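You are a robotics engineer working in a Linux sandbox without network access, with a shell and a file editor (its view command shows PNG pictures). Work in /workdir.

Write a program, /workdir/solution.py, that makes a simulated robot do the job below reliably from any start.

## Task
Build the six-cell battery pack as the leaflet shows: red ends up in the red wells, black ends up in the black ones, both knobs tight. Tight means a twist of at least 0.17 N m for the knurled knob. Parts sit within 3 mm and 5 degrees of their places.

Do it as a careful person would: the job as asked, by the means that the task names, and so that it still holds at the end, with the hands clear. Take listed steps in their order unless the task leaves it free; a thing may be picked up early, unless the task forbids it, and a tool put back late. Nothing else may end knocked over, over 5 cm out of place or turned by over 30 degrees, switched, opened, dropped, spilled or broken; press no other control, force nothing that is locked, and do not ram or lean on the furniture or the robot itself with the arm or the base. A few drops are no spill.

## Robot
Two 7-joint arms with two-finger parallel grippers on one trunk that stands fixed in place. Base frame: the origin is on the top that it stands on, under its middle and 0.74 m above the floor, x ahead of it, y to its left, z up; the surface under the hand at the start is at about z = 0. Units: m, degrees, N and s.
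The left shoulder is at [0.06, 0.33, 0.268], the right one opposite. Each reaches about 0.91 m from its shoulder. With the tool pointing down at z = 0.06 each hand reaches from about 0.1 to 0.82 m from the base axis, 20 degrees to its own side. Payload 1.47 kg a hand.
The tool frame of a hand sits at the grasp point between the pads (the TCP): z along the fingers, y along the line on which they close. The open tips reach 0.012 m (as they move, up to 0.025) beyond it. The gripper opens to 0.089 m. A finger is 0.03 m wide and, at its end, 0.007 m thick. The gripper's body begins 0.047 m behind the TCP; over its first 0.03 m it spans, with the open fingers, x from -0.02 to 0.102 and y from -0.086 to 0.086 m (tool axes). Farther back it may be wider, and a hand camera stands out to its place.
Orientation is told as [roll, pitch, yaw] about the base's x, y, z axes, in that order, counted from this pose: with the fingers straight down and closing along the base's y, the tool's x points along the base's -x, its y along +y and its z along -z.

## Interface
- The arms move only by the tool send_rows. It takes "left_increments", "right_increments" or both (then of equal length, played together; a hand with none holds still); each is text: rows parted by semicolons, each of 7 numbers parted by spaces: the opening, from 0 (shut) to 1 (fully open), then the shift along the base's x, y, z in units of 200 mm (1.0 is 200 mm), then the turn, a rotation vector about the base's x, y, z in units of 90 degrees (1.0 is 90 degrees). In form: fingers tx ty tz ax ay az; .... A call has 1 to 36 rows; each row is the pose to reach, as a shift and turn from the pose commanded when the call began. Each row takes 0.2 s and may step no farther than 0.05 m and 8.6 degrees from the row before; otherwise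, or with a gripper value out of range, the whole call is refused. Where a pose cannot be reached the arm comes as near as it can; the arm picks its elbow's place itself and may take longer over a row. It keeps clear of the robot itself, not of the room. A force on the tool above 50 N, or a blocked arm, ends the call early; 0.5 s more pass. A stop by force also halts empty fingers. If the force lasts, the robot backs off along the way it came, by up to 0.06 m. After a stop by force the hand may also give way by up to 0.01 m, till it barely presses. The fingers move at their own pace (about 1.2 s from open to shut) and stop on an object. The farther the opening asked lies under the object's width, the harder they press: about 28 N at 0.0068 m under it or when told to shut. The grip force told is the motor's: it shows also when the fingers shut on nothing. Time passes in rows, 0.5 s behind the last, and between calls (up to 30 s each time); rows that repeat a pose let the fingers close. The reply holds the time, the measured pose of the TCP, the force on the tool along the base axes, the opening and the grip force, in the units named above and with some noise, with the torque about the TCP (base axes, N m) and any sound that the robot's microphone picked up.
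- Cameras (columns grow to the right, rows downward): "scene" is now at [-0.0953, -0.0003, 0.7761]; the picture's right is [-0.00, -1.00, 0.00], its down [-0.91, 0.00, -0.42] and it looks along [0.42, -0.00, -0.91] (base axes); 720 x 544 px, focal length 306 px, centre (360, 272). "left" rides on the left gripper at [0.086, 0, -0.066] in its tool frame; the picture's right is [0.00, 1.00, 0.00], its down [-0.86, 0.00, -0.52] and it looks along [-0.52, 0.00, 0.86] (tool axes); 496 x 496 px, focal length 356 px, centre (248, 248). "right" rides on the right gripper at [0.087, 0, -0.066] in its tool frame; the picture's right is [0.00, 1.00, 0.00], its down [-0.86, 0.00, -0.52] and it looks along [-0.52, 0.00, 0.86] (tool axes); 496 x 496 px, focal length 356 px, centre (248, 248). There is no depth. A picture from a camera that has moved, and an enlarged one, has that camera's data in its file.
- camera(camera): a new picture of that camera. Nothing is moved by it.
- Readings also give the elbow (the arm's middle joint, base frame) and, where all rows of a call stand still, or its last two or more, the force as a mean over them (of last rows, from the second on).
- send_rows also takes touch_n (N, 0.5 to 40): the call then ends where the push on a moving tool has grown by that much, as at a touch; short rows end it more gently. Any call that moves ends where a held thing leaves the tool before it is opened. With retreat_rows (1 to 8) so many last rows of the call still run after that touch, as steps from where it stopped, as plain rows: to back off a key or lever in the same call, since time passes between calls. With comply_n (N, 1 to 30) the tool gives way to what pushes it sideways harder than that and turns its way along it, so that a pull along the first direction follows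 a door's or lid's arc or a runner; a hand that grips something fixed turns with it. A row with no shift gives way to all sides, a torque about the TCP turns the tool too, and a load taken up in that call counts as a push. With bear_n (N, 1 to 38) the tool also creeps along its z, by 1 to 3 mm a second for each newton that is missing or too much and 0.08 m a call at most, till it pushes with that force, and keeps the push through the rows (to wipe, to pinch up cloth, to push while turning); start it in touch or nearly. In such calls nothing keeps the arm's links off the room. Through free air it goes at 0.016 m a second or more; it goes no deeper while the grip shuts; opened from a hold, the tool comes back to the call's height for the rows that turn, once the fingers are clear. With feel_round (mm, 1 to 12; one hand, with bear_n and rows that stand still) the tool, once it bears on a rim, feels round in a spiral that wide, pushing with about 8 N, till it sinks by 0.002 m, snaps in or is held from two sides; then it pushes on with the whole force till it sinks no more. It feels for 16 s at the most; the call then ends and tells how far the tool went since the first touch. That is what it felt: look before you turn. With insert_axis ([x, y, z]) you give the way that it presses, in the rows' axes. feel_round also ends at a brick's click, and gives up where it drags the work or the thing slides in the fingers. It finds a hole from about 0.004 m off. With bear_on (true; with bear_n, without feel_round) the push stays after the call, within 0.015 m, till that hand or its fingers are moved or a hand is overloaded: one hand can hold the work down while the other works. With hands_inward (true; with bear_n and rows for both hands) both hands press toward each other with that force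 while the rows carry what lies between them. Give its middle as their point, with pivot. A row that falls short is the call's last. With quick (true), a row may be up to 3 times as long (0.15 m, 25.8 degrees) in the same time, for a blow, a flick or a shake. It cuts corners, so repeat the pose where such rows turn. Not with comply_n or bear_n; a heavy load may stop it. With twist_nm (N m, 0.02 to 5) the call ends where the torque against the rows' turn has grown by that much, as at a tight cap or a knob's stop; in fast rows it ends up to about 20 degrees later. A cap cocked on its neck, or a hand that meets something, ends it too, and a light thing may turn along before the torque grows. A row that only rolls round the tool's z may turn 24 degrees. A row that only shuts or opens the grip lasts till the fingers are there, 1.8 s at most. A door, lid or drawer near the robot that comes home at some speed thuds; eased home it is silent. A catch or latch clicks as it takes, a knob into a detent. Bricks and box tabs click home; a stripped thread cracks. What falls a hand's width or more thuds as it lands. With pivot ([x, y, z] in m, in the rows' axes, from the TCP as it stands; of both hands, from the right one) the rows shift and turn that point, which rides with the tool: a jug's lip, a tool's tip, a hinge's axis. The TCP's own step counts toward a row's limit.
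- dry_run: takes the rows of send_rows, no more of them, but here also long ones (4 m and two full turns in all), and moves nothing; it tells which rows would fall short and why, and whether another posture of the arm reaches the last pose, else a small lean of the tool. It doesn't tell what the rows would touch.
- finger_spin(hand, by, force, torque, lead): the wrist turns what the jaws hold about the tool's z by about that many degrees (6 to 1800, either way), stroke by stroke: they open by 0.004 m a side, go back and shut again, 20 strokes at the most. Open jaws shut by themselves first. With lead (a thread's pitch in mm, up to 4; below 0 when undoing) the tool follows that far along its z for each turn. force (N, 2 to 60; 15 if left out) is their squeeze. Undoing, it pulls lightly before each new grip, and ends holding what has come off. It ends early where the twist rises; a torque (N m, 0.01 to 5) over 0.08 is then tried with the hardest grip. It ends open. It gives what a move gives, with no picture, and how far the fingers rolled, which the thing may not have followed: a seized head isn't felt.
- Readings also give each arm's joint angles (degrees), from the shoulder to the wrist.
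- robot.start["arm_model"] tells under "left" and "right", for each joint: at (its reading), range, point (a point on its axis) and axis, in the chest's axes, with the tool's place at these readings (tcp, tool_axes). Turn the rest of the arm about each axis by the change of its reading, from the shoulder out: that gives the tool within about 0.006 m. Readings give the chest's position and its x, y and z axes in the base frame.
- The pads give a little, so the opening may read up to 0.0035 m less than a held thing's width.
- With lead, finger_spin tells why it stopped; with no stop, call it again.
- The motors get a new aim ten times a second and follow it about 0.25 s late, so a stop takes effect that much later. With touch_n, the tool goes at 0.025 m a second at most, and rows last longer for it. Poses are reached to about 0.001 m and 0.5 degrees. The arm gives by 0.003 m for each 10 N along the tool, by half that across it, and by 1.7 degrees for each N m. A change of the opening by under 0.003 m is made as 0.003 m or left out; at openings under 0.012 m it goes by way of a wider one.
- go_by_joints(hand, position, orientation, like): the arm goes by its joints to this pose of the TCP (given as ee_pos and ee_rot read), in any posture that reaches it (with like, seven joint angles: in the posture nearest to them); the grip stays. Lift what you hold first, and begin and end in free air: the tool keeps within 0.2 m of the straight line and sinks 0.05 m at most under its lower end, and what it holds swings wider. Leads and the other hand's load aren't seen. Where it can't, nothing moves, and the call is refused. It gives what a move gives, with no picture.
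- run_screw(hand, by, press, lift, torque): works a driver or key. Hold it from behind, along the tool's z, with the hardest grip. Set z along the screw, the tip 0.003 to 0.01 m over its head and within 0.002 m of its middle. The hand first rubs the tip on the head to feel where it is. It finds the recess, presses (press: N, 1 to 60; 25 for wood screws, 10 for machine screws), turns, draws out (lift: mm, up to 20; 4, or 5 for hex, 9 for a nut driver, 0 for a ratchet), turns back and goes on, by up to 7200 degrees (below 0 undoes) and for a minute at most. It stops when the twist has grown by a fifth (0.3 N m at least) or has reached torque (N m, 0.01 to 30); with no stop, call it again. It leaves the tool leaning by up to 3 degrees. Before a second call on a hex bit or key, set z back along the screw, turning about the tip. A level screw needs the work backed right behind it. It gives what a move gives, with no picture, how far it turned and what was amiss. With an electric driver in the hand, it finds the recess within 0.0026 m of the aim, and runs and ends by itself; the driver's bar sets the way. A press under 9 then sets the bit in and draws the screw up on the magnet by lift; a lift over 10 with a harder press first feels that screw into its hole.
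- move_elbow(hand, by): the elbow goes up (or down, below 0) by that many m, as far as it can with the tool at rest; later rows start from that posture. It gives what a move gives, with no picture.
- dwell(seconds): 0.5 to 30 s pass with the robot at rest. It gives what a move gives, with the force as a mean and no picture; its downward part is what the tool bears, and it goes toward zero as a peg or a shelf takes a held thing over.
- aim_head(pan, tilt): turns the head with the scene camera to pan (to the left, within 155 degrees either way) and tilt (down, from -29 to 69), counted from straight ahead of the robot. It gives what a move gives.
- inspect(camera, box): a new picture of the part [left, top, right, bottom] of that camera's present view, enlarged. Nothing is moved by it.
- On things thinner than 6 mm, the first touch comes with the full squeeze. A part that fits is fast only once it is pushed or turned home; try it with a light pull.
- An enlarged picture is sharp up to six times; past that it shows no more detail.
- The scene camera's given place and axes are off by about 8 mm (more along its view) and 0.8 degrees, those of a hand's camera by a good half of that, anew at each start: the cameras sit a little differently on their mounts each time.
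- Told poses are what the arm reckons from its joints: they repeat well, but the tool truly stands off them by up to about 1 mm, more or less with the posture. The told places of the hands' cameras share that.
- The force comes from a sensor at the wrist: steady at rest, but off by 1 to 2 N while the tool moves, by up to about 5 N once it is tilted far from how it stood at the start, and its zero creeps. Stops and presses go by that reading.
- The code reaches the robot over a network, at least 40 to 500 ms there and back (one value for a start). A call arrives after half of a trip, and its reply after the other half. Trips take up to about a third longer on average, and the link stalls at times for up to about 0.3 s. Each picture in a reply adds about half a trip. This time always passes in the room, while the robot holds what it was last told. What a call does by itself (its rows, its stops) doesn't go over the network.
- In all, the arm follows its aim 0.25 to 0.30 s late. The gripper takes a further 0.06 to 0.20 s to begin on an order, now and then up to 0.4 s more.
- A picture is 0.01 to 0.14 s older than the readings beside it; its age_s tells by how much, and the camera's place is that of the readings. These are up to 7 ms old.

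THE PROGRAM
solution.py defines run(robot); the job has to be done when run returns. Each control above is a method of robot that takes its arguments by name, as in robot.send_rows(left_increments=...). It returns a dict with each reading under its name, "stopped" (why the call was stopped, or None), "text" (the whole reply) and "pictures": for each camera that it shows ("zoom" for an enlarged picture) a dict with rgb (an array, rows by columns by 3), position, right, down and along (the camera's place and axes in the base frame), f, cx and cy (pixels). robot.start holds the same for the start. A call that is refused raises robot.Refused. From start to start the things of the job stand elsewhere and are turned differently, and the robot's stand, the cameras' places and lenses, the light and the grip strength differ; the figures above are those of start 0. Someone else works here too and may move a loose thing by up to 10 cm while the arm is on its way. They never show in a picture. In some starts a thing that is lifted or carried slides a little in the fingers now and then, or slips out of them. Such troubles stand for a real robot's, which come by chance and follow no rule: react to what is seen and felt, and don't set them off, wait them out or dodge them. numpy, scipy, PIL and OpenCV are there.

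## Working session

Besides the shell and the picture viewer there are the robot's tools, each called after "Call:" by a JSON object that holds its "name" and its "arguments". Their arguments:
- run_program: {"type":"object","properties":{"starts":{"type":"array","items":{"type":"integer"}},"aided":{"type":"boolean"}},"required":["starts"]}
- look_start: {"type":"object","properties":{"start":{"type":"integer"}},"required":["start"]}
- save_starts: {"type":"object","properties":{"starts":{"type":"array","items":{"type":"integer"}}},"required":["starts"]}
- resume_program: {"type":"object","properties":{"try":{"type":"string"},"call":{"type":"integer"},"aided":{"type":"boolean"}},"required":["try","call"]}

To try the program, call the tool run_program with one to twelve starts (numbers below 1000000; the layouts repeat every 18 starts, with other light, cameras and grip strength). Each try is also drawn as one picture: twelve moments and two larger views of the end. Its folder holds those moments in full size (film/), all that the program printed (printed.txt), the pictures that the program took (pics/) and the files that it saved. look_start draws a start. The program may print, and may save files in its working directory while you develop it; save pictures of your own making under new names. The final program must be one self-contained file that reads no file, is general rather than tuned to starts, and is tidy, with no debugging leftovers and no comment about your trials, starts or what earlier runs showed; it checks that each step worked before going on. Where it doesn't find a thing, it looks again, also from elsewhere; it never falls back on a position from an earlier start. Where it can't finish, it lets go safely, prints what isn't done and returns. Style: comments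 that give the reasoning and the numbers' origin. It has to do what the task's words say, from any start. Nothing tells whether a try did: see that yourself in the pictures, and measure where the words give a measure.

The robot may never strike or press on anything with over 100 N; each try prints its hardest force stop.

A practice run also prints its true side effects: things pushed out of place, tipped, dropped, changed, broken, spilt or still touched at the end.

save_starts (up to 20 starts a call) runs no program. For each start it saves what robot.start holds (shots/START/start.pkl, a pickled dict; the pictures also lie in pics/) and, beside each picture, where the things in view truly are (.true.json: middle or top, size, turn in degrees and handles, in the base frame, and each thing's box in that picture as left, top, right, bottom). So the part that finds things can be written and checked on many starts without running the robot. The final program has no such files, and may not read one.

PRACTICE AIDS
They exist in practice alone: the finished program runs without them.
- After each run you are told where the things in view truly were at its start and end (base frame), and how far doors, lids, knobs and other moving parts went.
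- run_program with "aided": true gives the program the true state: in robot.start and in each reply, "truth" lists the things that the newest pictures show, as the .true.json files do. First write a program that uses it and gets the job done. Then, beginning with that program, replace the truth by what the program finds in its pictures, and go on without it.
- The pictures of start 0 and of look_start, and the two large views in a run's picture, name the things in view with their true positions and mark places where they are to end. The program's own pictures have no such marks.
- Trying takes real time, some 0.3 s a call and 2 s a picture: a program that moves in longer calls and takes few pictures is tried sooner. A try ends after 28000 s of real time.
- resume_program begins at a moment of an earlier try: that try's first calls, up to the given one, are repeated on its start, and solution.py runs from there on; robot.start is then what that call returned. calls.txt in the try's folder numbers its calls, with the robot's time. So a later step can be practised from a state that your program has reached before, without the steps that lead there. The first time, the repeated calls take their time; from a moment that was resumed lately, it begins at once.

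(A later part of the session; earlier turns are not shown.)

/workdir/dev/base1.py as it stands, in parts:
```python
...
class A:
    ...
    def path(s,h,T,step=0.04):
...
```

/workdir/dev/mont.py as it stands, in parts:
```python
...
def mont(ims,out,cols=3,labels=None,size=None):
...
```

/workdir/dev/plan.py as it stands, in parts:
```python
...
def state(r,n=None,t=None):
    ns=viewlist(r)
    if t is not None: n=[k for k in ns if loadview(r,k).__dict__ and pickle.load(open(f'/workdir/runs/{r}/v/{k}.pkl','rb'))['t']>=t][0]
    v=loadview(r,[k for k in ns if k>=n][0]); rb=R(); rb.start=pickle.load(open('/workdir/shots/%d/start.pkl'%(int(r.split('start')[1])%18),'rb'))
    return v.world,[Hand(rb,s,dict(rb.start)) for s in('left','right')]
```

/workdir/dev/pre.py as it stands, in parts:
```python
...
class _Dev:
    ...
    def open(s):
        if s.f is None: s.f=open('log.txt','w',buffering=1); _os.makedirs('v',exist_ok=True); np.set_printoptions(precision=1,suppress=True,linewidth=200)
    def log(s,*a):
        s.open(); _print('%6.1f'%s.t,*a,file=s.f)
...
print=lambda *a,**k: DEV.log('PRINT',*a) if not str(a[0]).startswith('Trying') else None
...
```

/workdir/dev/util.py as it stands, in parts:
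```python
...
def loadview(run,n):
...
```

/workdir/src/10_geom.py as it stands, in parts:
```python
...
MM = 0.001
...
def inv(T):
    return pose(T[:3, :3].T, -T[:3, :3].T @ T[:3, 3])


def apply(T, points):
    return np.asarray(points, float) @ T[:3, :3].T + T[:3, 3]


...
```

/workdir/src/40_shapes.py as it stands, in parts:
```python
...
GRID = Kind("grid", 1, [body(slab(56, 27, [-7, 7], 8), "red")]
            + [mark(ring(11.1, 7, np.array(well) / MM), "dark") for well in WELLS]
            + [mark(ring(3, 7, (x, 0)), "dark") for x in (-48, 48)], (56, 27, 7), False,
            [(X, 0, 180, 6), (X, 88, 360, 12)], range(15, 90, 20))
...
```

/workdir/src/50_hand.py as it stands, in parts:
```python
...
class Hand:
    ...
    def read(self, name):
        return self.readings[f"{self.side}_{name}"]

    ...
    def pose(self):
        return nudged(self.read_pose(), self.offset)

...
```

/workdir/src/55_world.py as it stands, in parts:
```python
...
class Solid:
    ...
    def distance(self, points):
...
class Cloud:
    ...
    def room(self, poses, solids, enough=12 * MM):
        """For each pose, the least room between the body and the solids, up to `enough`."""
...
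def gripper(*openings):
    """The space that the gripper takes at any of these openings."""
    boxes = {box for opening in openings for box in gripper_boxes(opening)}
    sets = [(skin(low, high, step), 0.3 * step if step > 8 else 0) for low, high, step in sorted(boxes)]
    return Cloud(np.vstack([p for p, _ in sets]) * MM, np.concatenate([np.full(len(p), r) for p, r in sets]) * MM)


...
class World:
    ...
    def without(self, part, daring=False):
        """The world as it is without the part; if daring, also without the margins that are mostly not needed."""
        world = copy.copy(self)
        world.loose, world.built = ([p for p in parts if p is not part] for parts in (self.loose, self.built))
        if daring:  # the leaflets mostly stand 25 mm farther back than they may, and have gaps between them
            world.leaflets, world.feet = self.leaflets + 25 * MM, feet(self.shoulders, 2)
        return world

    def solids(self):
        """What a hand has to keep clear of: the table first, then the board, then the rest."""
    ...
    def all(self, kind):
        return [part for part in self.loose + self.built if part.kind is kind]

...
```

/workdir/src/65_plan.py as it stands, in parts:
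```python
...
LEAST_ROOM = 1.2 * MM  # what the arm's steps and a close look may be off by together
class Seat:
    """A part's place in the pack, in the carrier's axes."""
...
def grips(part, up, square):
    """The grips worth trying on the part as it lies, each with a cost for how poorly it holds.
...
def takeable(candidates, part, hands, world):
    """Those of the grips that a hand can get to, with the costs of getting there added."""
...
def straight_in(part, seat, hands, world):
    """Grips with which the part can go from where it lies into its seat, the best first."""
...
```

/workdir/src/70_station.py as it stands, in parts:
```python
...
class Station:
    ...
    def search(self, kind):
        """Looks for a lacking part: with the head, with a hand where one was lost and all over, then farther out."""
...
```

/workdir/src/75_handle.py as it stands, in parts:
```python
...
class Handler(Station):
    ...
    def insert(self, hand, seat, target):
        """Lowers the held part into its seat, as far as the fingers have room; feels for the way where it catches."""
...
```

```bash
cd /workdir; for r in 76 78 79; do echo == $r; grep -n -B14 "did not close" runs/025_start$r/log.txt | grep "STAGE\|DIRECT\|did not close\|touch_n': 3.5\|confirm\|x3  " | cut -c1-210 | head -24; done
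```

```text
== 76
320- 547.4 STAGE cell l c13.6 w21 gap3 at[-11.   0.  22.] lean+47/+14 yaw-34 -> (260 299 t0) lean-40/+0 yaw6
326- 558.4 confirm d[ 0.9  0.6 -0.3] r[0.1 0.2 0.1] 0.89
328- 561.2     .280 l send_rows x10 {'touch_n': 3.5} (403.9 71.7 64.9|y-34.1 t128.4) op 26.8 g 0 F [0.9 1.2 1.7] M [  3.  16. -16.] q [  14    5   14  151  128   33 -138] e0.56 stopped in row 4 (left hand): TOU
329- 562.6     .281 l send_rows x3  (402.9 72.7 65.0|y-34.1 t128.6) op 26.8 g 0 F [1.1 1.4 1.9] M [  3.  21. -22.] q [  14    5   14  152  128   33 -138] e0.56 
331: 563.7 TROUBLE the fingers did not close on the cell
351- 602.6 STAGE cell r c14.7 w21 gap3 at[-17.  -0.  16.] lean+47/+14 yaw-34 -> (396 -241 t0) lean-39/+0 yaw-85
359- 617.3 confirm d[ 0.4  0.4 -0.1] r[0.2 0.1 0.3] 0.93
361- 620.8     .308 r send_rows x10 {'touch_n': 3.5} (406.2 63.4 58.9|y-34.0 t128.8) op 27.6 g 0 F [ 0.5  0.6 -0.4] M [-10.   0.  -8.] q [-92 -53 148  84 -16  80 111] e0.41 stopped in row 7 (right hand): TOUCH
362- 622.1     .309 r send_rows x3  (406.3 63.6 59.0|y-34.0 t128.7) op 27.6 g 0 F [ 0.4  0.7 -0.3] M [-11.   0.  -8.] q [-92 -53 148  84 -16  80 111] e0.41 
363- 623.5     .310 r send_rows x3  (408.6 66.5 70.5|y-34.0 t128.7) op 27.6 g 0 F [ 0.4  0.7 -0.9] M [-16.  -2.  -8.] q [-92 -53 147  83 -16  81 110] e0.41 
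364: 623.5 TROUBLE the fingers did not close on the cell
459- 773.3 STAGE cell l c14.3 w21 gap3 at[-11.  -0.  22.] lean+47/+14 yaw-33 -> (260 299 t0) lean-40/+0 yaw13
465- 784.1 confirm d[-0.   0.2 -0.1] r[-0.1  0.4 -0.2] 0.95
466- 785.9     .395 l send_rows x10 {'touch_n': 3.5} (402.6 71.6 64.6|y-34.0 t128.6) op 26.8 g 0 F [1.2 1.1 1.9] M [  4.  20. -18.] q [   6    6   23  151  128   32 -138] e0.55 stopped in row 4 (left hand): TOU
467- 787.2     .396 l send_rows x3  (401.8 72.7 64.9|y-34.0 t128.6) op 26.8 g 0 F [1.1 1.1 1.8] M [  6.  20. -19.] q [   6    5   23  152  127   33 -138] e0.56 
469: 788.4 TROUBLE the fingers did not close on the cell
== 78
572-1046.7 STAGE cell l c9.3 w70 gap6 at[ 8.  0. 15.] lean+0/+0 yaw-179 -> (400 79 t89) lean+0/+0 yaw30
577-1071.1 confirm d[-0.7  0.5 -0. ] r[-0.   0.  -0.1] 0.86
580-1076.2     .483 l send_rows x9 {'touch_n': 3.5} (488.3 152.5 38.1|y180.0 t179.7) op 82.1 g 0 F [0.1 0.1 0.3] M [-4.  2.  2.] q [ -21   24   43  129  -28   36 -137] e0.52 stopped in row 7 (left hand): TOUCH
581-1077.6     .484 l send_rows x3  (488.2 153.5 38.2|y180.0 t179.8) op 82.1 g 0 F [0.2 0.2 0.3] M [-5.  3.  3.] q [ -21   24   43  129  -28   36 -138] e0.52 
582-1079.1     .485 l send_rows x3  (487.9 152.0 50.4|y180.0 t179.7) op 82.1 g 0 F [0.2 0.2 0.3] M [-6.  2.  2.] q [ -23   22   45  129  -26   38 -139] e0.53 
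583:1079.1 TROUBLE the fingers did not close on the cell
604-1130.7 STAGE cell r c10.4 w70 gap6 at[ 8.  0. 14.] lean+0/+0 yaw-179 -> (400 59 t89) lean+0/+0 yaw141
610-1145.9 confirm d[-0.9  0.2 -0. ] r[-0.   0.   0.5] 0.88
612-1149.8     .510 r send_rows x10 {'touch_n': 3.5} (487.9 153.0 36.5|y-179.2 t179.9) op 82.1 g 0 F [-0.4 -0.2 -0.4] M [ 3. -7. -1.] q [  25   53   34   79  -32   58 -115] e0.41 stopped in row 7 (right hand): 
613-1151.3     .511 r send_rows x3  (487.9 153.2 36.8|y-179.2 t179.9) op 82.1 g 0 F [-0.4 -0.2 -0.5] M [ 3. -8.  0.] q [  25   53   34   79  -32   58 -115] e0.41 
614-1152.7     .512 r send_rows x3  (487.9 153.2 49.6|y-179.2 t179.9) op 82.1 g 0 F [-0.1  0.1 -0.6] M [-1. -3.  0.] q [  24   52   35   79  -31   59 -116] e0.42 
615:1152.7 TROUBLE the fingers did not close on the cell
633-1180.5 STAGE cell l c19.2 w70 gap6 at[ 8.  0. 15.] lean+0/+0 yaw-179 -> (400 79 t89) lean+0/+0 yaw42
640-1213.5 confirm d[-0.7  0.3 -0. ] r[-0.1  0.   0.4] 0.85
641-1216.3     .534 l send_rows x10 {'touch_n': 3.5} (488.9 151.7 36.0|y-179.7 t179.7) op 82.1 g 0 F [0.1 0.2 0.3] M [-5.  1.  4.] q [  -6   20   29  129  -18   34 -144] e0.53 stopped in row 7 (left hand): TOUC
642-1217.7     .535 l send_rows x3  (489.0 151.7 36.1|y-179.7 t179.7) op 82.1 g 0 F [0.1 0.2 0.3] M [-5.  2.  3.] q [  -6   20   29  129  -18   34 -144] e0.53 
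643-1219.2     .536 l send_rows x3  (489.4 153.4 51.0|y-179.7 t179.7) op 82.1 g 0 F [0.2 0.3 0.2] M [-6.  2.  3.] q [  -8   18   30  129  -16   36 -146] e0.53 
644:1219.2 TROUBLE the fingers did not close on the cell
670-1280.8 STAGE cell r c19.3 w70 gap6 at[ 8.  0. 15.] lean+0/+0 yaw-179 -> (400 0 t89) lean+0/+0 yaw15
676-1294.9 confirm d[-0.9  0.1 -0. ] r[-0.  -0.   0.5] 0.84
678-1299.1     .566 r send_rows x10 {'touch_n': 3.5} (488.8 153.7 35.2|y-179.3 t179.7) op 82.1 g 0 F [-0.6  0.  -0.8] M [ 0. -9. -1.] q [  25   53   34   79  -32   57 -115] e0.41 stopped in row 8 (right hand): 
679-1300.6     .567 r send_rows x3  (488.6 152.8 35.1|y-179.3 t179.7) op 82.1 g 0 F [-0.5 -0.  -0.9] M [ 0. -8. -1.] q [  25   53   34   80  -32   57 -115] e0.41 
680-1302.1     .568 r send_rows x3  (488.8 152.9 51.1|y-179.3 t179.7) op 82.1 g 0 F [-0.4 -0.2 -1.1] M [ 3. -7. -2.] q [  25   51   34   79  -31   58 -116] e0.42 
681:1302.1 TROUBLE the fingers did not close on the cell
== 79
1026-1728.7 STAGE knob l c14.5 w24 gap6 at[-12.   0.  22.] lean-9/+0 yaw175 -> (249 -269 t11) lean+65/+0 yaw-128
1032-1742.8 confirm d[-0.8  0.3 -0.1] r[ 0.  -0.7 -0.1] 0.90
1034-1747.3     .846 l send_rows x12 {'touch_n': 3.5} (265.3 -237.0 47.4|y175.3 t169.1) op 37.5 g 0 F [-0.5  0.2  2.3] M [ 2. -2. -1.] q [ 40  44  40  97 -48  53 -82] e0.45 stopped in row 12 (left hand): TOUCH
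1035-1748.7     .847 l send_rows x3  (265.3 -237.0 47.5|y175.3 t169.1) op 37.5 g 0 F [-0.5  0.2  2.1] M [ 1. -2. -2.] q [ 40  44  40  97 -49  53 -82] e0.45 
1037:1750.4 TROUBLE the fingers did not close on the knob
1058-1783.5 STAGE knob l c24.0 w24 gap6 at[-8.  0. 21.] lean-9/+0 yaw176 -> (288 -229 t23) lean+55/+0 yaw-126
1064-1798.5 confirm d[-0.8  0.1 -0.1] r[-0.  -0.7 -0.6] 0.99
1066-1803.0     .873 l send_rows x12 {'touch_n': 3.5} (269.0 -237.5 47.1|y176.1 t169.4) op 37.5 g 0 F [-0.6 -0.2  2.4] M [ 4. -5. -2.] q [ 39  45  42  96 -49  54 -81] e0.45 stopped in row 12 (left hand): TOUCH
1067-1804.3     .874 l send_rows x3  (268.9 -237.5 47.1|y176.0 t169.3) op 37.5 g 0 F [-0.4 -0.1  2. ] M [ 1. -5. -3.] q [ 39  45  42  96 -49  54 -81] e0.45 
1069:1806.0 TROUBLE the fingers did not close on the knob
1088-1831.7 STAGE knob r c16.6 w24 gap6 at[-12.  -0.  20.] lean+0/-14 yaw177 -> (329 -269 t24) lean+65/+0 yaw97
1091-1841.6     .894 r send_rows x3  (271.6 -225.4 125.4|y177.3 t164.9) op 36.7 g 0 F [0.3 0.5 0.3] M [-7.  4. -2.] q [   9  -36   29  163    5   58 -148] e0.53 
1094-1844.7 confirm d[-1.2  0.1 -0.1] r[-0.  -0.4 -0.1] 0.87
1096-1848.8     .898 r send_rows x11 {'touch_n': 3.5} (270.2 -230.3 50.0|y177.2 t165.0) op 36.7 g 0 F [0.1 0.5 0.9] M [-6.  4. -2.] q [   4  -21   34  169    0   38 -141] e0.56 stopped in row 9 (right hand): TO
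1097-1850.1     .899 r send_rows x3  (270.0 -231.1 50.1|y177.2 t165.0) op 36.7 g 0 F [0.1 0.7 0.5] M [-5.  5. -2.] q [   4  -21   34  169   -1   38 -141] e0.56 
1099:1851.7 TROUBLE the fingers did not close on the knob
1118-1876.5 STAGE knob r c26.4 w24 gap6 at[-12.   0.  20.] lean+0/-14 yaw176 -> (329 -269 t23) lean+65/+0 yaw97
1121-1886.5     .919 r send_rows x3  (270.6 -224.7 124.3|y176.9 t165.2) op 37.3 g 0 F [0.3 0.7 0.2] M [-10.   4.  -2.] q [   6  -36   31  163    7   58 -150] e0.53 
1124-1889.6 confirm d[-0.5  0.1 -0.1] r[-0.1 -0.6  0. ] 0.87
1126-1893.7     .923 r send_rows x11 {'touch_n': 3.5} (270.3 -229.8 50.1|y176.7 t165.2) op 36.7 g 0 F [0.1 0.  2.1] M [-8.  7.  0.] q [   2  -22   37  169    2   38 -142] e0.56 stopped in row 10 (right hand): T
1127-1895.0     .924 r send_rows x3  (270.3 -229.8 50.1|y176.7 t165.2) op 36.7 g 0 F [ 0.1 -0.1  2. ] M [-7.  5.  0.] q [   2  -22   37  169    2   38 -142] e0.56 
1129:1896.5 TROUBLE the fingers did not close on the knob
```

```bash
cd /workdir/dev; export OMP_NUM_THREADS=1; rm -f /tmp/v.png; sed -n 312,326p ../runs/025_start76/log.txt | grep "view\|exam" | cut -c1-120; sed -n 1018,1032p ../runs/025_start79/log.txt | grep "view\|exam" | cut -c1-120; cat > /tmp/t.py <<'E'
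import sys; sys.path.insert(0,'/workdir/dev')
from plan import *
import re
ims=[];names=[]
for run,a,b in (('025_start76',312,326),('025_start79',1018,1032)):
    L=open(f'/workdir/runs/{run}/log.txt').read().splitlines()[a-1:b]
    ns=[int(m[1]) for l in L for m in [re.search(r'\.(\d+) view',l)] if m][-3:]
    for n in ns: ims.append(loadview(run,n).rgb.astype(np.uint8)); names.append(n)
mont(ims,'/tmp/v.png',3,names,420)
E
python3 /tmp/t.py
```

```text
 536.2     .268 view left
 536.2 examined cell (400.1 56.2 22.8|y-141.2 t90.2) 0.90 was (400.5 56.4 22.2|y-140.5 t89.6)
 558.4     .278 view left
1721.7     .833 view right
1721.7 examined knob (281.7 -238.1 24.3|y85.9 t87.6) 0.80 was (281.2 -237.9 24.3|y85.4 t89.6)
1742.8     .844 view left
```

View /tmp/v.png

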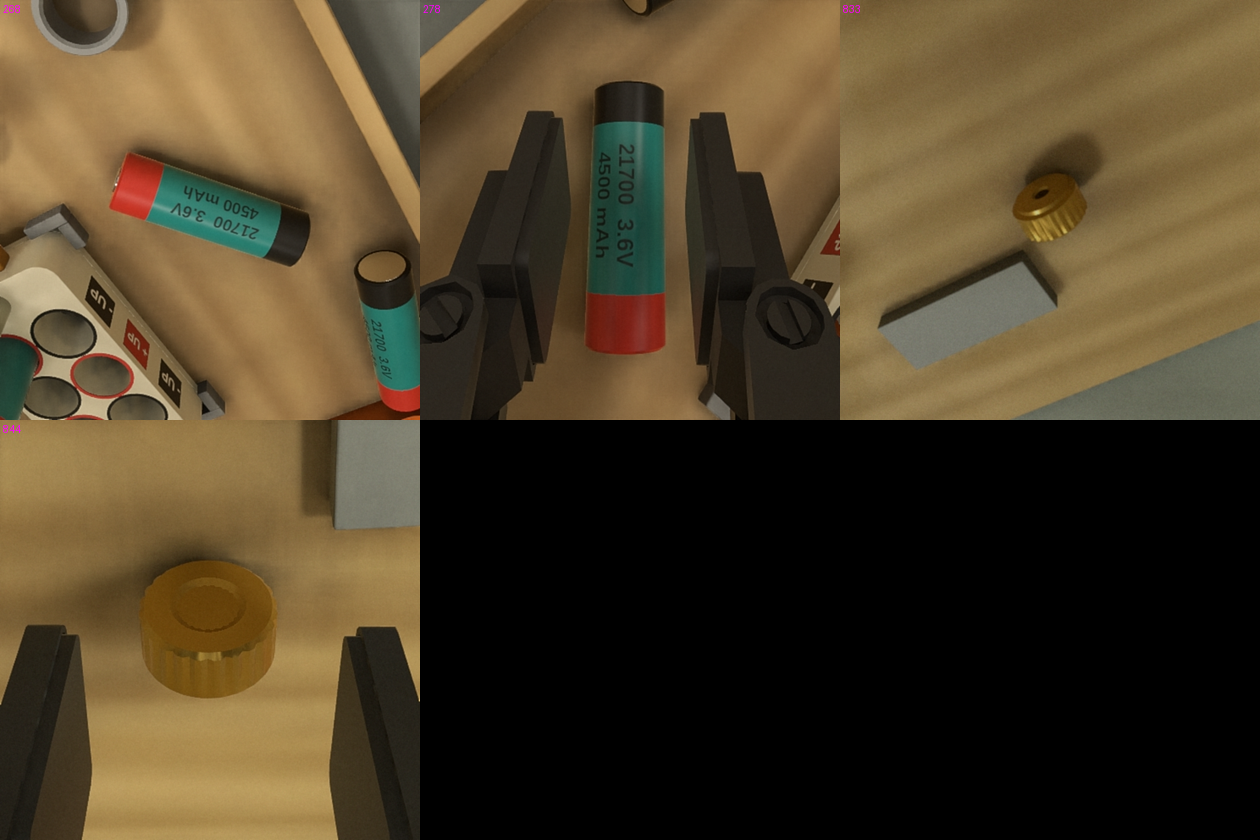

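```bash
cd /workdir; cat src/60_find.py
```

```text
# ---------------------------------------------------------------- finding the parts

SURE = 0.5  # a true part scores 0.7 or more, a wrong guess under 0.4


def fill(mask, uv, value=1):
    cv2.fillConvexPoly(mask, cv2.convexHull(np.round(uv * 8).astype(np.int32)), value, shift=3)


def painted(shape, T, view, scale, corner, size):
    """The shape as the view would show it: each pixel holds its piece's number plus one."""
    eye, out = apply(inv(T), view.eye), np.zeros(size[::-1], np.uint8)
    # The pieces are stacked along the part's z, so that gives the order in which they hide each other.
    for k in sorted(range(len(shape)), key=lambda k: shape[k].middle[2] * np.sign(eye[2])):
        piece = shape[k]
        if piece.facing is None or (eye - piece.middle) @ piece.facing > 0:
            fill(out, (view.project(apply(T, piece.points)) + 0.5) * scale - 0.5 - corner, k + 1)
    return out


class Sighting:
    """A view's evidence for each colour: 1 where it shows, below 0 where not, 0 where a known thing explains it."""

    def __init__(self, view, world, but=None):
        self.view = view
        self.evidence = {tint: np.where(mask, 1, -0.7).astype(np.float32) for tint, mask in view.paints().items()}
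        for piece, T, _ in view.fingers:
            self.explain(piece.points, T, self.evidence)
        self.explain(CARRIER[2].points, world.carrier, ["gold"])
        self.explain(CARRIER[1].points, world.carrier, ["red", "dark"])
        for part in world.built + world.loose:
            if part is not but:
                self.account(part)

    def explain(self, points, T, tints):
        world = apply(T, points)
        if ((world - self.view.eye) @ self.view.pose[:3, 2]).min() > 0.01:
            mask = np.zeros(self.view.size[::-1], np.uint8)
            fill(mask, self.view.project(world))
            width = 2 * int(1.5 * self.view.per_mm(world.mean(0))) + 3
            mask = cv2.dilate(mask, np.ones((width, width), np.uint8)) > 0
            for tint in tints:
                self.evidence[tint][mask] = 0

    def account(self, part):
        self.explain(part.kind.points, part.pose, {p.tint for p in part.kind.shape} & set(self.evidence))

    def matcher(self, kind, near, slack):
        """A function that slides a stance's picture about the point: it gives the best line of sight and its merit."""
        view = self.view
        tints = sorted({piece.tint for piece in kind.shape} & set(self.evidence))
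        per_mm = view.per_mm(near)
        scale = min(1.0, 44 * MM / kind.size / per_mm)
        half, play = (int(np.ceil(v / MM * per_mm * scale)) + 2 for v in (0.62 * kind.size, slack))
        middle = np.round((view.project(near) + 0.5) * scale - 0.5)
        small = [cv2.resize(self.evidence[t], None, fx=scale, fy=scale, interpolation=cv2.INTER_AREA) for t in tints]
        shift = np.column_stack([np.eye(2), half + play - middle])
        window = cv2.warpAffine(np.dstack(small), shift, (2 * (half + play) + 1,) * 2)
        # Marks that are only shades (holes, bare metal) say nothing about colour.
        table = np.array([[0] * len(tints)] + [[t == p.tint and (p.facing is None or t != "dark") for t in tints]
                                               for p in kind.shape], np.float32)

        def match(R):
            stamp = table[painted(kind.shape, pose(R, near), view, scale, middle - half, (2 * half + 1,) * 2)]
            _, merit, _, at = cv2.minMaxLoc(cv2.matchTemplate(window, stamp, cv2.TM_CCORR))
            return unit(view.ray(view.project(near) + (np.array(at) - play) / scale)), merit / (per_mm * scale) ** 2

        return match

    def agreement(self, kind, T):
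        """How much of the part's main body (mm^2) has its colour, and how much of it should show."""
        view, main = self.view, kind.shape[0]
        rows, columns = np.nonzero(painted(kind.shape, T, view, 1, 0, view.size) == 1)
        stride = len(rows) // 500 + 1
        rows, columns = rows[::stride], columns[::stride]
        rays = view.ray(np.column_stack([columns, rows]))
        depth = main.crossing(apply(inv(T), view.eye), rays @ T[:3, :3], 0.5 * MM)[0]
        evidence = self.evidence[main.tint][rows, columns][view.sees(view.eye + rays * depth[:, None])]
        return np.array([(evidence > 0).sum(), (evidence != 0).sum()]) * stride / view.per_mm(T[:3, 3]) ** 2


def guesses(kind, sightings, near, slack, world, floor):
    """The likeliest poses of a part near the point, going by its colours alone, each with its merit."""
    eyes = [sighting.view.eye for sighting in sightings]
    matchers = [sighting.matcher(kind, near, slack) for sighting in sightings]

    def guess(R):
        rays, merits = zip(*(match(R) for match in matchers))
        # Lines of sight are good to about 1 mm; the height at which the part would rest, to about 6 mm.
        across = [np.eye(3) - np.outer(ray, ray) for ray in rays]
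        H, g = sum(across) + np.diag([0, 0, 1 / 36]), sum(A @ eye for A, eye in zip(across, eyes))
        p = np.linalg.solve(H, g + Z * (BOARD + kind.depth(R)) / 36)
        p = np.linalg.solve(H, g + Z * ((floor or world.floor(kind.foot(pose(R, p)))) + kind.depth(R)) / 36)
        miss = sum(np.linalg.norm(A @ (p - eye)) for A, eye in zip(across, eyes))
        # One view cannot tell a lean from its mirror image; in doubt, a part lies level.
        return sum(merits) * (1.08 if is_level(R) else 1) / (1 + (miss / (12 * MM)) ** 2), pose(R, p)

    def refined(best):
        """Between two stances a leaning plate's end moves 15 mm, too far for the edges to draw it in."""
        for step, axis in itertools.product((8, 4, 4, 2), np.eye(3)):
            best = max([best] + [guess(turn(axis, by) @ best[1][:3, :3]) for by in (step, -step)], key=lambda g: g[0])
        return best

    def five_best(stances):
        return sorted(map(guess, stances), key=lambda g: -g[0])[:5]

    # In a single view, any strip of shadow passes for a leaning plate seen edge-on.
    found = five_best(kind.stances) + [refined(g) for g in five_best(kind.leans if len(sightings) > 1 else [])]
    return [(merit, T) for merit, T in found if merit > max(40, 0.8 * max(merit for merit, _ in found))]


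def identify(kind, sightings, near, slack, world, but=None, floor=None):
    """The part of that kind near the point, by its likeliest poses fitted to the edges; None if there is none."""
    views, best = [sighting.view for sighting in sightings], None
    starts = guesses(kind, sightings, near, slack, world, floor)
    if but:
        starts.append((max([merit for merit, _ in starts], default=40), but.pose))
    for view in views:
        view.blockers = world.blockers(but, near)
    for merit, T in starts:
        firm = (0.01, 0.01, 0.003, 6, 6, 15) if len(views) == 1 else (0.01, 0.01, 0.01, 20, 20, 20)
        T, score = fit(kind.shape, T, views, (4, 3, 2, 1.5, 1), firm, 3 if len(views) == 1 else 6)
        coloured, shown = np.sum([sighting.agreement(kind, T) for sighting in sightings], 0)
        score *= min(1, coloured / max(0.65 * shown, 1))
        # Better a guess that explains much of the picture than one that fits a corner of it.
        worth = score * np.sqrt(coloured * merit)
        if coloured > 60 and (best is None or worth > best[0]):
            best = (worth, Part(kind, T, score))
    DEV.guess(kind, near, best and best[1])  # DEV
    if best is None or best[1].score < SURE:
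        return None
    return grounded(laid_flat(face_up(best[1], views), views), views, world)


def face_up(part, views):
    """Tells a knob's two faces apart: only its underside has a dark hole, 5 mm wide."""
    if part.kind is KNOB:
        view, side = max(itertools.product(views, (1, -1)),
                         key=lambda o: o[1] * unit(o[0].eye - part.middle) @ part.pose[:3, 2])
        middle, face = (view.colours(view.project(apply(part.pose, lathe([(r, 6.5 * side) for r in radii]) * MM))).sum(1)
                        for radii in ((0.6, 1.3), (3.9, 4.4, 9)))
        DEV.hole(np.median(middle) / np.median(face))  # DEV
        if (np.median(middle) < 0.7 * np.median(face)) == (side > 0):
            part.pose = part.pose @ pose(turn(X, 180))
    return part


def laid_flat(part, views):
    """A part that seems nearly level most likely is level: fit it again, knowing that."""
    level = pose(squared(part.pose[:3, :3]), part.middle)
    lean = apart(level, part.pose)[1]
    if lean < 15 and (abs(level[2, 2]) > 0.9 or not part.kind.round):
        T, score = fit(part.kind.shape, level, views, (1.5, 1), (0.01, 0.01, 0.002, 1e-3, 1e-3, 10))
        if score > part.score - (15 - lean) / 120:
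            part.pose, part.score = T, max(score, part.score)
    return part


def grounded(part, views, world):
    """Seen from afar, heights err by a few millimetres: a part that nearly rests on the table or the board does."""
    gap = part.middle[2] - part.kind.depth(part.pose[:3, :3]) - world.floor(part.kind.foot(part.pose))
    error = gap - np.clip(gap, -0.5 * MM, 0.5 * MM)  # that much may be the arm's own error, which it repeats
    if error and -5 * MM < gap < 3 * MM and not world.over_pack(part.middle):
        firm = (0.01, 0.01, 0.01 * MM, 1e-3, 1e-3, 10)
        part.pose = fit(part.kind.shape, shifted(part.pose, -error * Z), views, (3, 1.5, 1), firm)[0]
    return part


def spot(view, world, span):
    """Adds the parts that the view shows within `span` to either side of the carrier and that are not yet known."""
    sighting = Sighting(view, world)
    per_mm = view.per_mm(view.on_level(view.size / 2, BOARD))
    for kind in KINDS:
        evidence = sighting.evidence[kind.shape[0].tint]
        untried = np.ones(evidence.shape, bool)
        while sum(part.kind is kind for part in world.built) < kind.count:
            width = 2 * int((1.5 if kind.size < 0.1 else 1) * per_mm) + 1
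            mask = cv2.morphologyEx(((evidence > 0) & untried).astype(np.uint8), cv2.MORPH_OPEN,
                                    np.ones((width, width), np.uint8))
            _, labels, stats, middles = cv2.connectedComponentsWithStats(mask)
            least = (70 if kind.size < 0.1 else 700) * per_mm ** 2
            whole = (stats[:, :2] > 2).all(1) & (stats[:, :2] + stats[:, 2:4] < view.size - 2).all(1)
            blobs = [k for k in np.argsort(-stats[:, 4]) if k and whole[k] and stats[k, 4] > least
                     and view.ray(middles[k])[2] < -0.3 and world.within(view.on_level(middles[k], 0.05), span)]
            if not blobs:
                break
            k = blobs[0]
            slack = min(0.06, 0.3 * stats[k, 2:4].max() / per_mm * MM + 0.2 * kind.size)
            floors = [None] + [world.top] * world.over_pack(view.on_level(middles[k], world.top + 0.01))
            found = [identify(kind, [sighting], view.on_level(middles[k], (floor or 0) + 0.025), slack, world,
                              floor=floor) for floor in floors]
            found = [part for part in found if part and world.is_new(part, span)
                     and all(np.linalg.norm(part.middle - place) > 15 * MM for place in world.missing[kind])]
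            if found:
                world.loose.append(max(found, key=lambda part: part.score))
                sighting.account(world.loose[-1])
            else:
                untried[labels == k] = False
        # The kit holds only so many of each: the poorest fits beyond that number are something else.
        spare = len(world.all(kind)) - kind.count
        for part in sorted((p for p in world.loose if p.kind is kind), key=lambda p: p.score)[:max(spare, 0)]:
            world.loose.remove(part)


def seek(kind, sightings, place, world):
    """A part not yet known, within 0.12 m of the place; it is tried wherever the views agree on its colours."""
    step = 6 * MM
    points = np.moveaxis(np.mgrid[-0.12:0.12:step, -0.12:0.12:step, step:0.13:step], 0, -1) + place * [1, 1, 0]
    votes = np.zeros((len(sightings), *points.shape[:3]))
    for vote, sighting in zip(votes, sightings):
        evidence = np.max([sighting.evidence[p.tint] for p in kind.shape if p.tint in (kind.shape[0].tint, "teal")], 0)
        uv = np.round(sighting.view.project(points)).astype(int)
        inside = sighting.view.inside(uv)
        vote[inside] = evidence[uv[inside][:, 1], uv[inside][:, 0]]
    density = gaussian_filter(1.0 * (votes.min(0) >= 0) * (votes.sum(0) > 1), kind.size / 6 / step, mode="constant")
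    found = []
    while len(found) < 6 and density.max() > 0.01:
        near = points.reshape(-1, 3)[density.argmax()]
        density[np.linalg.norm(points - near, axis=-1) < kind.size / 3] = 0
        found.append(identify(kind, sightings, near, 0.01 + kind.size / 6, world))
    found = [part for part in found if part and world.is_new(part, 0.5)]
    return max(found, key=lambda part: part.score, default=None)
```

```bash
cd /workdir/dev; export OMP_NUM_THREADS=1; cat > /tmp/t.py <<'E'
import sys; sys.path.insert(0,'/workdir/dev')
from plan import *
v=loadview('025_start76',278); w=v.world
print([(q.kind.name,(q.middle*1e3).round()) for q in w.loose+w.built])
T=v.tool.copy(); T[:3,3]=np.array([403.9,71.7,64.9])*MM
g=gripper(26.8*MM); P=apply(T,g.points)
for k,s in enumerate(w.solids()):
    d=s.distance(P)-g.wants
    if d.min()<0.015: print(k,(inv(s.back)[:3,3]*1e3).round(),s.half*1e3,'%.1f'%(d.min()*1e3),(g.points[d.argmin()]*1e3).round())
print(T[:3,:3])
for F,M in (([0.9,1.2,1.7],[3,16,-16]),([1.1,1.4,1.9],[3,21,-22]),([1.2,1.1,1.9],[4,20,-18])):
    print(T[:3,:3].T@F,T[:3,:3].T@M)
E
python3 /tmp/t.py; sed -n 324,328p ../runs/025_start76/log.txt | cut -c1-200
```

```text
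[('cover', array([ 299., -132.,   22.])), ('grid', array([ 403., -132.,   18.])), ('cell', array([405., 259.,  47.])), ('cell', array([405., 199.,  47.])), ('cell', array([334., 164.,  47.])), ('cell', array([435., -31.,  22.])), ('bridge', array([ 274., -228.,   18.])), ('bridge', array([234.,  -6.,  18.])), ('knob', array([265., 156.,  19.])), ('knob', array([335., 124.,  19.])), ('bridge', array([ 331., -303.,   10.])), ('cell', array([400.,  56.,  23.])), ('cell', array([306.,  44.,  52.]))]
22 [319.  67.  76.] [ 3.  3. 38.] 13.3 [-20.  54. -47.]
28 [405. 199.  47.] [10.5 10.5 35. ] 5.4 [ -30.  -54. -100.]
29 [334. 164.  47.] [10.5 10.5 35. ] 5.3 [-44.  -6. -92.]
36 [400.  56.  23.] [10.5 10.5 35. ] 10.5 [-16.  13.  23.]
[[ 0.557 -0.753  0.35 ]
 [-0.375 -0.604 -0.703]
 [ 0.741  0.26  -0.619]]
[ 1.311 -0.96  -1.581] [-16.189 -16.088  -0.299]
[ 1.495 -1.18  -1.775] [-22.511 -20.67   -0.102]
[ 1.664 -1.074 -1.529] [-18.615 -19.778  -1.524]
 558.4     .277 l send_rows x4 {'touch_n': 5} (403.5 72.0 70.7|y-34.0 t128.2) op 26.8 g 0 F [0.9 1.2 0.5] M [ -5.  11. -17.] q [  14    4   14  152  127   33 -136] e0.56 
 558.4     .278 view left
 558.4 confirm d[ 0.9  0.6 -0.3] r[0.1 0.2 0.1] 0.89
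 559.8     .279 l send_rows x2  (405.2 72.2 70.2|y-34.0 t128.2) op 26.8 g 0 F [0.9 1.4 0.3] M [ -9.  10. -18.] q [  14    4   14  152  127   33 -137] e0.56 
 561.2     .280 l send_rows x10 {'touch_n': 3.5} (403.9 71.7 64.9|y-34.1 t128.4) op 26.8 g 0 F [0.9 1.2 1.7] M [  3.  16. -16.] q [  14    5   14  151  128   33 -138] e0.56 stopped in row 4 (left hand
```

```bash
cd /workdir/dev; export OMP_NUM_THREADS=1; rm -f /tmp/v.png; grep -n "examined grid\|INJECT grid" ../runs/025_start76/log.txt | cut -c1-140; cat > /tmp/t.py <<'E'
import sys; sys.path.insert(0,'/workdir/dev')
from plan import *
import re
run='025_start76'; L=open(f'/workdir/runs/{run}/log.txt').read().splitlines()
k=[i for i,l in enumerate(L) if 'examined grid' in l][-1]
ns=[int(m[1]) for l in L[:k] for m in [re.search(r'\.(\d+) view',l)] if m][-2:]
mont([loadview(run,n).rgb.astype(np.uint8) for n in ns],'/tmp/v.png',2,ns); print(ns)
w,hands=state(run,ns[-1]); p=w.all(GRID)[0]; print(p.pose)
G=grips(p,1,False); print(len(G),len(takeable(G,p,hands,w)))
others=w.without(p).solids()
tools=p.pose@np.array([g.tool for g in G]); r=gripper(G[0].width-2*MM).room(tools,others,2*MM); print((r>LEAST_ROOM).sum())
print(len(straight_in(p,Seat('g',GRID,(0,0),44.5,38),hands,w)))
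E
python3 /tmp/t.py
```

```text
786:1268.7 examined grid (403.7 -130.9 18.6|y-90.0 t0.0) 1.00 was (402.8 -131.6 18.5|y89.7 t0.0)
804:1295.3 INJECT grid (318.5 19.6 150.8|y89.4 t179.8) op 0.0
838:1362.9 examined grid (371.0 -66.0 31.1|y89.6 t29.2) 0.91 was (362.8 -66.7 40.6|y88.0 t85.9)
859:1398.1 INJECT grid (318.0 20.0 154.1|y90.0 t179.0) op 0.0
893:1465.6 examined grid (343.7 -21.8 77.6|y35.5 t45.6) 0.84 was (344.1 -21.9 77.7|y36.1 t45.6)
919:1509.0 examined grid (343.4 -21.9 77.7|y35.6 t45.4) 0.86 was (343.7 -21.8 77.6|y35.5 t45.6)
938:1537.9 examined grid (343.5 -21.9 77.5|y35.6 t45.5) 0.87 was (343.4 -21.9 77.7|y35.6 t45.4)
964:1581.1 examined grid (343.6 -22.0 77.5|y35.6 t45.4) 0.86 was (343.5 -21.9 77.5|y35.6 t45.5)
990:1624.3 examined grid (343.3 -22.1 77.6|y35.6 t45.5) 0.87 was (343.6 -22.0 77.5|y35.6 t45.4)
1015:1666.5 examined grid (343.4 -22.0 77.3|y35.6 t45.5) 0.87 was (343.3 -22.1 77.6|y35.6 t45.5)
1041:1710.1 examined grid (343.4 -22.2 77.5|y35.6 t45.4) 0.86 was (343.4 -22.0 77.3|y35.6 t45.5)
1067:1753.6 examined grid (343.4 -22.1 77.4|y35.6 t45.5) 0.87 was (343.4 -22.2 77.5|y35.6 t45.4)
1086:1783.0 examined grid (343.4 -22.0 77.4|y35.6 t45.5) 0.87 was (343.4 -22.1 77.4|y35.6 t45.5)
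1112:1825.9 examined grid (343.6 -22.0 77.4|y35.6 t45.5) 0.88 was (343.4 -22.0 77.4|y35.6 t45.5)
1138:1870.8 examined grid (343.5 -22.1 77.6|y35.6 t45.4) 0.87 was (343.6 -22.0 77.4|y35.6 t45.5)
1162:1914.0 examined grid (343.5 -22.2 77.3|y35.6 t45.4) 0.86 was (343.5 -22.1 77.6|y35.6 t45.4)
1188:1958.1 examined grid (343.5 -22.1 77.6|y35.6 t45.5) 0.86 was (343.5 -22.2 77.3|y35.6 t45.4)
1214:2001.9 examined grid (343.4 -22.0 77.5|y35.6 t45.5) 0.87 was (343.5 -22.1 77.6|y35.6 t45.5)
[985, 995]
[[ 0.758 -0.631  0.163  0.343]
 [ 0.543  0.472 -0.694 -0.022]
 [ 0.361  0.615  0.701  0.078]
 [ 0.     0.     0.     1.   ]]
0 0Traceback (most recent call last):
  File "/tmp/t.py", line 11, in <module>
    tools=p.pose@np.array([g.tool for g in G]); r=gripper(G[0].width-2*MM).room(tools,others,2*MM); print((r>LEAST_ROOM).sum())
          ~~~~~~^~~~~~~~~~~~~~~~~~~~~~~~~~~~~~
ValueError: matmul: Input operand 1 has a mismatch in its core dimension 0, with gufunc signature (n?,k),(k,m?)->(n?,m?) (size 0 is different from 4)
```

View /tmp/v.png

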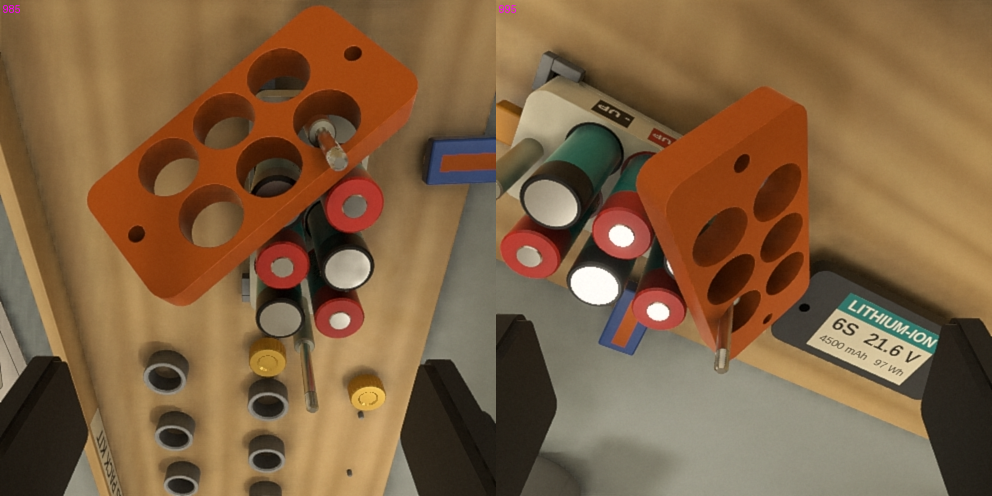

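```bash
cd /workdir; sed -n 28,98p src/30_vision.py; sed -n 58,73p dev/util.py; cat src/10_geom.py | sed -n 1,30p
```

```text
class View:
    """A picture with its camera. The told pose is off by `mount` (in its own axes) and by its arm's `bias`."""

    def __init__(self, picture, mount=np.eye(4), bias=np.zeros(3), white=np.zeros(2)):
        self.white = white
        self.rgb = np.ascontiguousarray(picture["rgb"][..., :3], np.float32)
        axes = np.column_stack([picture["right"], picture["down"], picture["along"]])
        self.told = pose(Rotation.from_matrix(axes).as_matrix(), picture["position"] + bias)
        self.pose = self.told @ mount
        self.tool = None  # the hand's pose, for a hand's camera
        self.f = float(picture["f"])
        self.centre = np.array([picture["cx"], picture["cy"]]) - 0.5  # array indices count pixel middles
        self.size = np.array(self.rgb.shape[1::-1])
        self.fingers, self.held, self.blockers = [], [], []  # what may hide a thing: (piece, its pose, a margin) each

    @property
    def eye(self):
        return self.pose[:3, 3]

    def seen_from_tool(self):
        """The same picture, with all places counted in the axes of its hand's tool."""
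        view, back = copy.copy(self), inv(self.tool)
        view.pose, view.down = back @ self.pose, -self.tool[2, :3]
        view.fingers = [(piece, back @ at, grow) for piece, at, grow in self.fingers]
        return view

    def project(self, points):
        c = (np.asarray(points) - self.eye) @ self.pose[:3, :3]
        return self.f * c[..., :2] / np.maximum(c[..., 2:], MM) + self.centre

    def ray(self, uv):
        uv = (np.asarray(uv, float) - self.centre) / self.f
        return np.concatenate([uv, np.ones_like(uv[..., :1])], -1) @ self.pose[:3, :3].T

    def on_level(self, uv, z):
        d = self.ray(uv)
        return self.eye + d * (z - self.eye[2]) / d[..., 2:]

    def inside(self, uv, margin=0):
        return ((uv >= margin) & (uv <= self.size - 1 - margin)).all(-1)

    def sees(self, points):
        """Which of the points lie behind none of the fingers and blockers."""
        seen = np.ones(len(points), bool)
        for piece, at, grow in self.fingers + self.blockers:
            back = inv(at)
            seen &= ~piece.hides(apply(back, self.eye), apply(back, points), grow)
        return seen

    def colours(self, uv):
        grid = np.asarray(uv, np.float32).reshape(-1, uv.shape[-2] if uv.ndim > 2 else 1, 2)
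        out = cv2.remap(self.rgb, grid[..., 0], grid[..., 1], cv2.INTER_LINEAR, borderMode=cv2.BORDER_REPLICATE)
        return out.reshape(*uv.shape[:-1], 3)

    def per_mm(self, point):
        """Pixels for each millimetre at that point."""
        return self.f * MM / max(np.linalg.norm(point - self.eye), 0.02)

    def paints(self):
        """Which pixels have each of the parts' colours. The bounds lie between the colours measured on them."""
        r, b, light = np.moveaxis(hues(cv2.GaussianBlur(self.rgb, (0, 0), 0.8)) - [*self.white, 0], -1, 0)
        light -= np.percentile(light, 75)
        gold = (r > -0.05) & (r < 0.42) & (b < -0.46)
        glares = cv2.connectedComponents((_glare(self.rgb) > 0.4).astype(np.uint8))[1]
        beside = cv2.dilate(gold.astype(np.uint8), np.ones((5, 5), np.uint8)) > 0
        gold |= np.isin(glares, glares[beside]) & (glares > 0)
        return {"red": r > 0.42, "teal": (r < -0.17) & (b < 0.27), "blue": b > 0.3, "gold": gold,
                "dark": (np.abs(r - 0.03) < 0.22) & (b < 0.3) & (light < -0.3 + 1.2 * np.minimum(b, 0))}


class Piece:
    def __getattr__(s,k): return lambda *a,**k: None
    def P(s,T): return '(%.1f %.1f %.1f|y%.1f t%.1f)'%(*T[:3,3]*1e3,heading(T[:3,0]),angle(T[:3,2],Z))
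DEV=_Q()
KIND={k.name:k for k in (CELL,GRID,BRIDGE,COVER,KNOB)}
TRUE={'round cell':CELL,'cell grid':GRID,'contact bridge':BRIDGE,'pack cover':COVER,'knurled knob':KNOB}
def loadview(run,n):
    d=pickle.load(open(glob.glob(f'/workdir/runs/{run}/v/{n}.pkl')[0],'rb')); v=View.__new__(View)
    v.rgb=cv2.imdecode(d['png'],1).astype(np.float32); v.size=np.array(v.rgb.shape[1::-1])
    for k in ('told','pose','tool','f','centre','cam','truth','opening'): setattr(v,k,d[k])
    v.load=d.get('load'); v.held=[]; v.blockers=[]; v.fingers=[] if v.cam=='scene' else [(p,v.tool,0.8*MM) for p in finger_shape(v.opening)]
    v.n=n; v.world=None; v.white=d.get('white')
    if d['world']:
        w=World(d['world']['board'],[np.array([.06,.33,.268]),np.array([.06,-.33,.268])]); w.carrier=d['world']['carrier']
        w.loose=[Part(KIND[k],T) for k,T in d['world']['loose']]; w.built=[Part(KIND[k],T) for k,T in d['world']['built']]; v.world=w
    return v
def viewlist(run): return sorted(int(os.path.basename(f)[:-4]) for f in glob.glob(f'/workdir/runs/{run}/v/*.pkl'))
import contextlib
import copy
import functools
import itertools
import re

import cv2
import numpy as np
from scipy.ndimage import gaussian_filter
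from scipy.spatial import ConvexHull
from scipy.spatial.transform import Rotation

MM = 0.001
X, Y, Z = np.eye(3)
DOWN = np.diag([-1.0, 1.0, -1.0])  # tool axes at roll = pitch = yaw = 0


# ---------------------------------------------------------------- geometry
# A pose is a 4 x 4 matrix; lengths are in metres and angles in degrees.

def unit(v):
    v = np.asarray(v, float)
    return v / np.maximum(np.linalg.norm(v, axis=-1, keepdims=True), 1e-12)


def turn(axis, degrees):
    return Rotation.from_rotvec(unit(axis) * np.radians(degrees)).as_matrix()


def rotvec(R):
```

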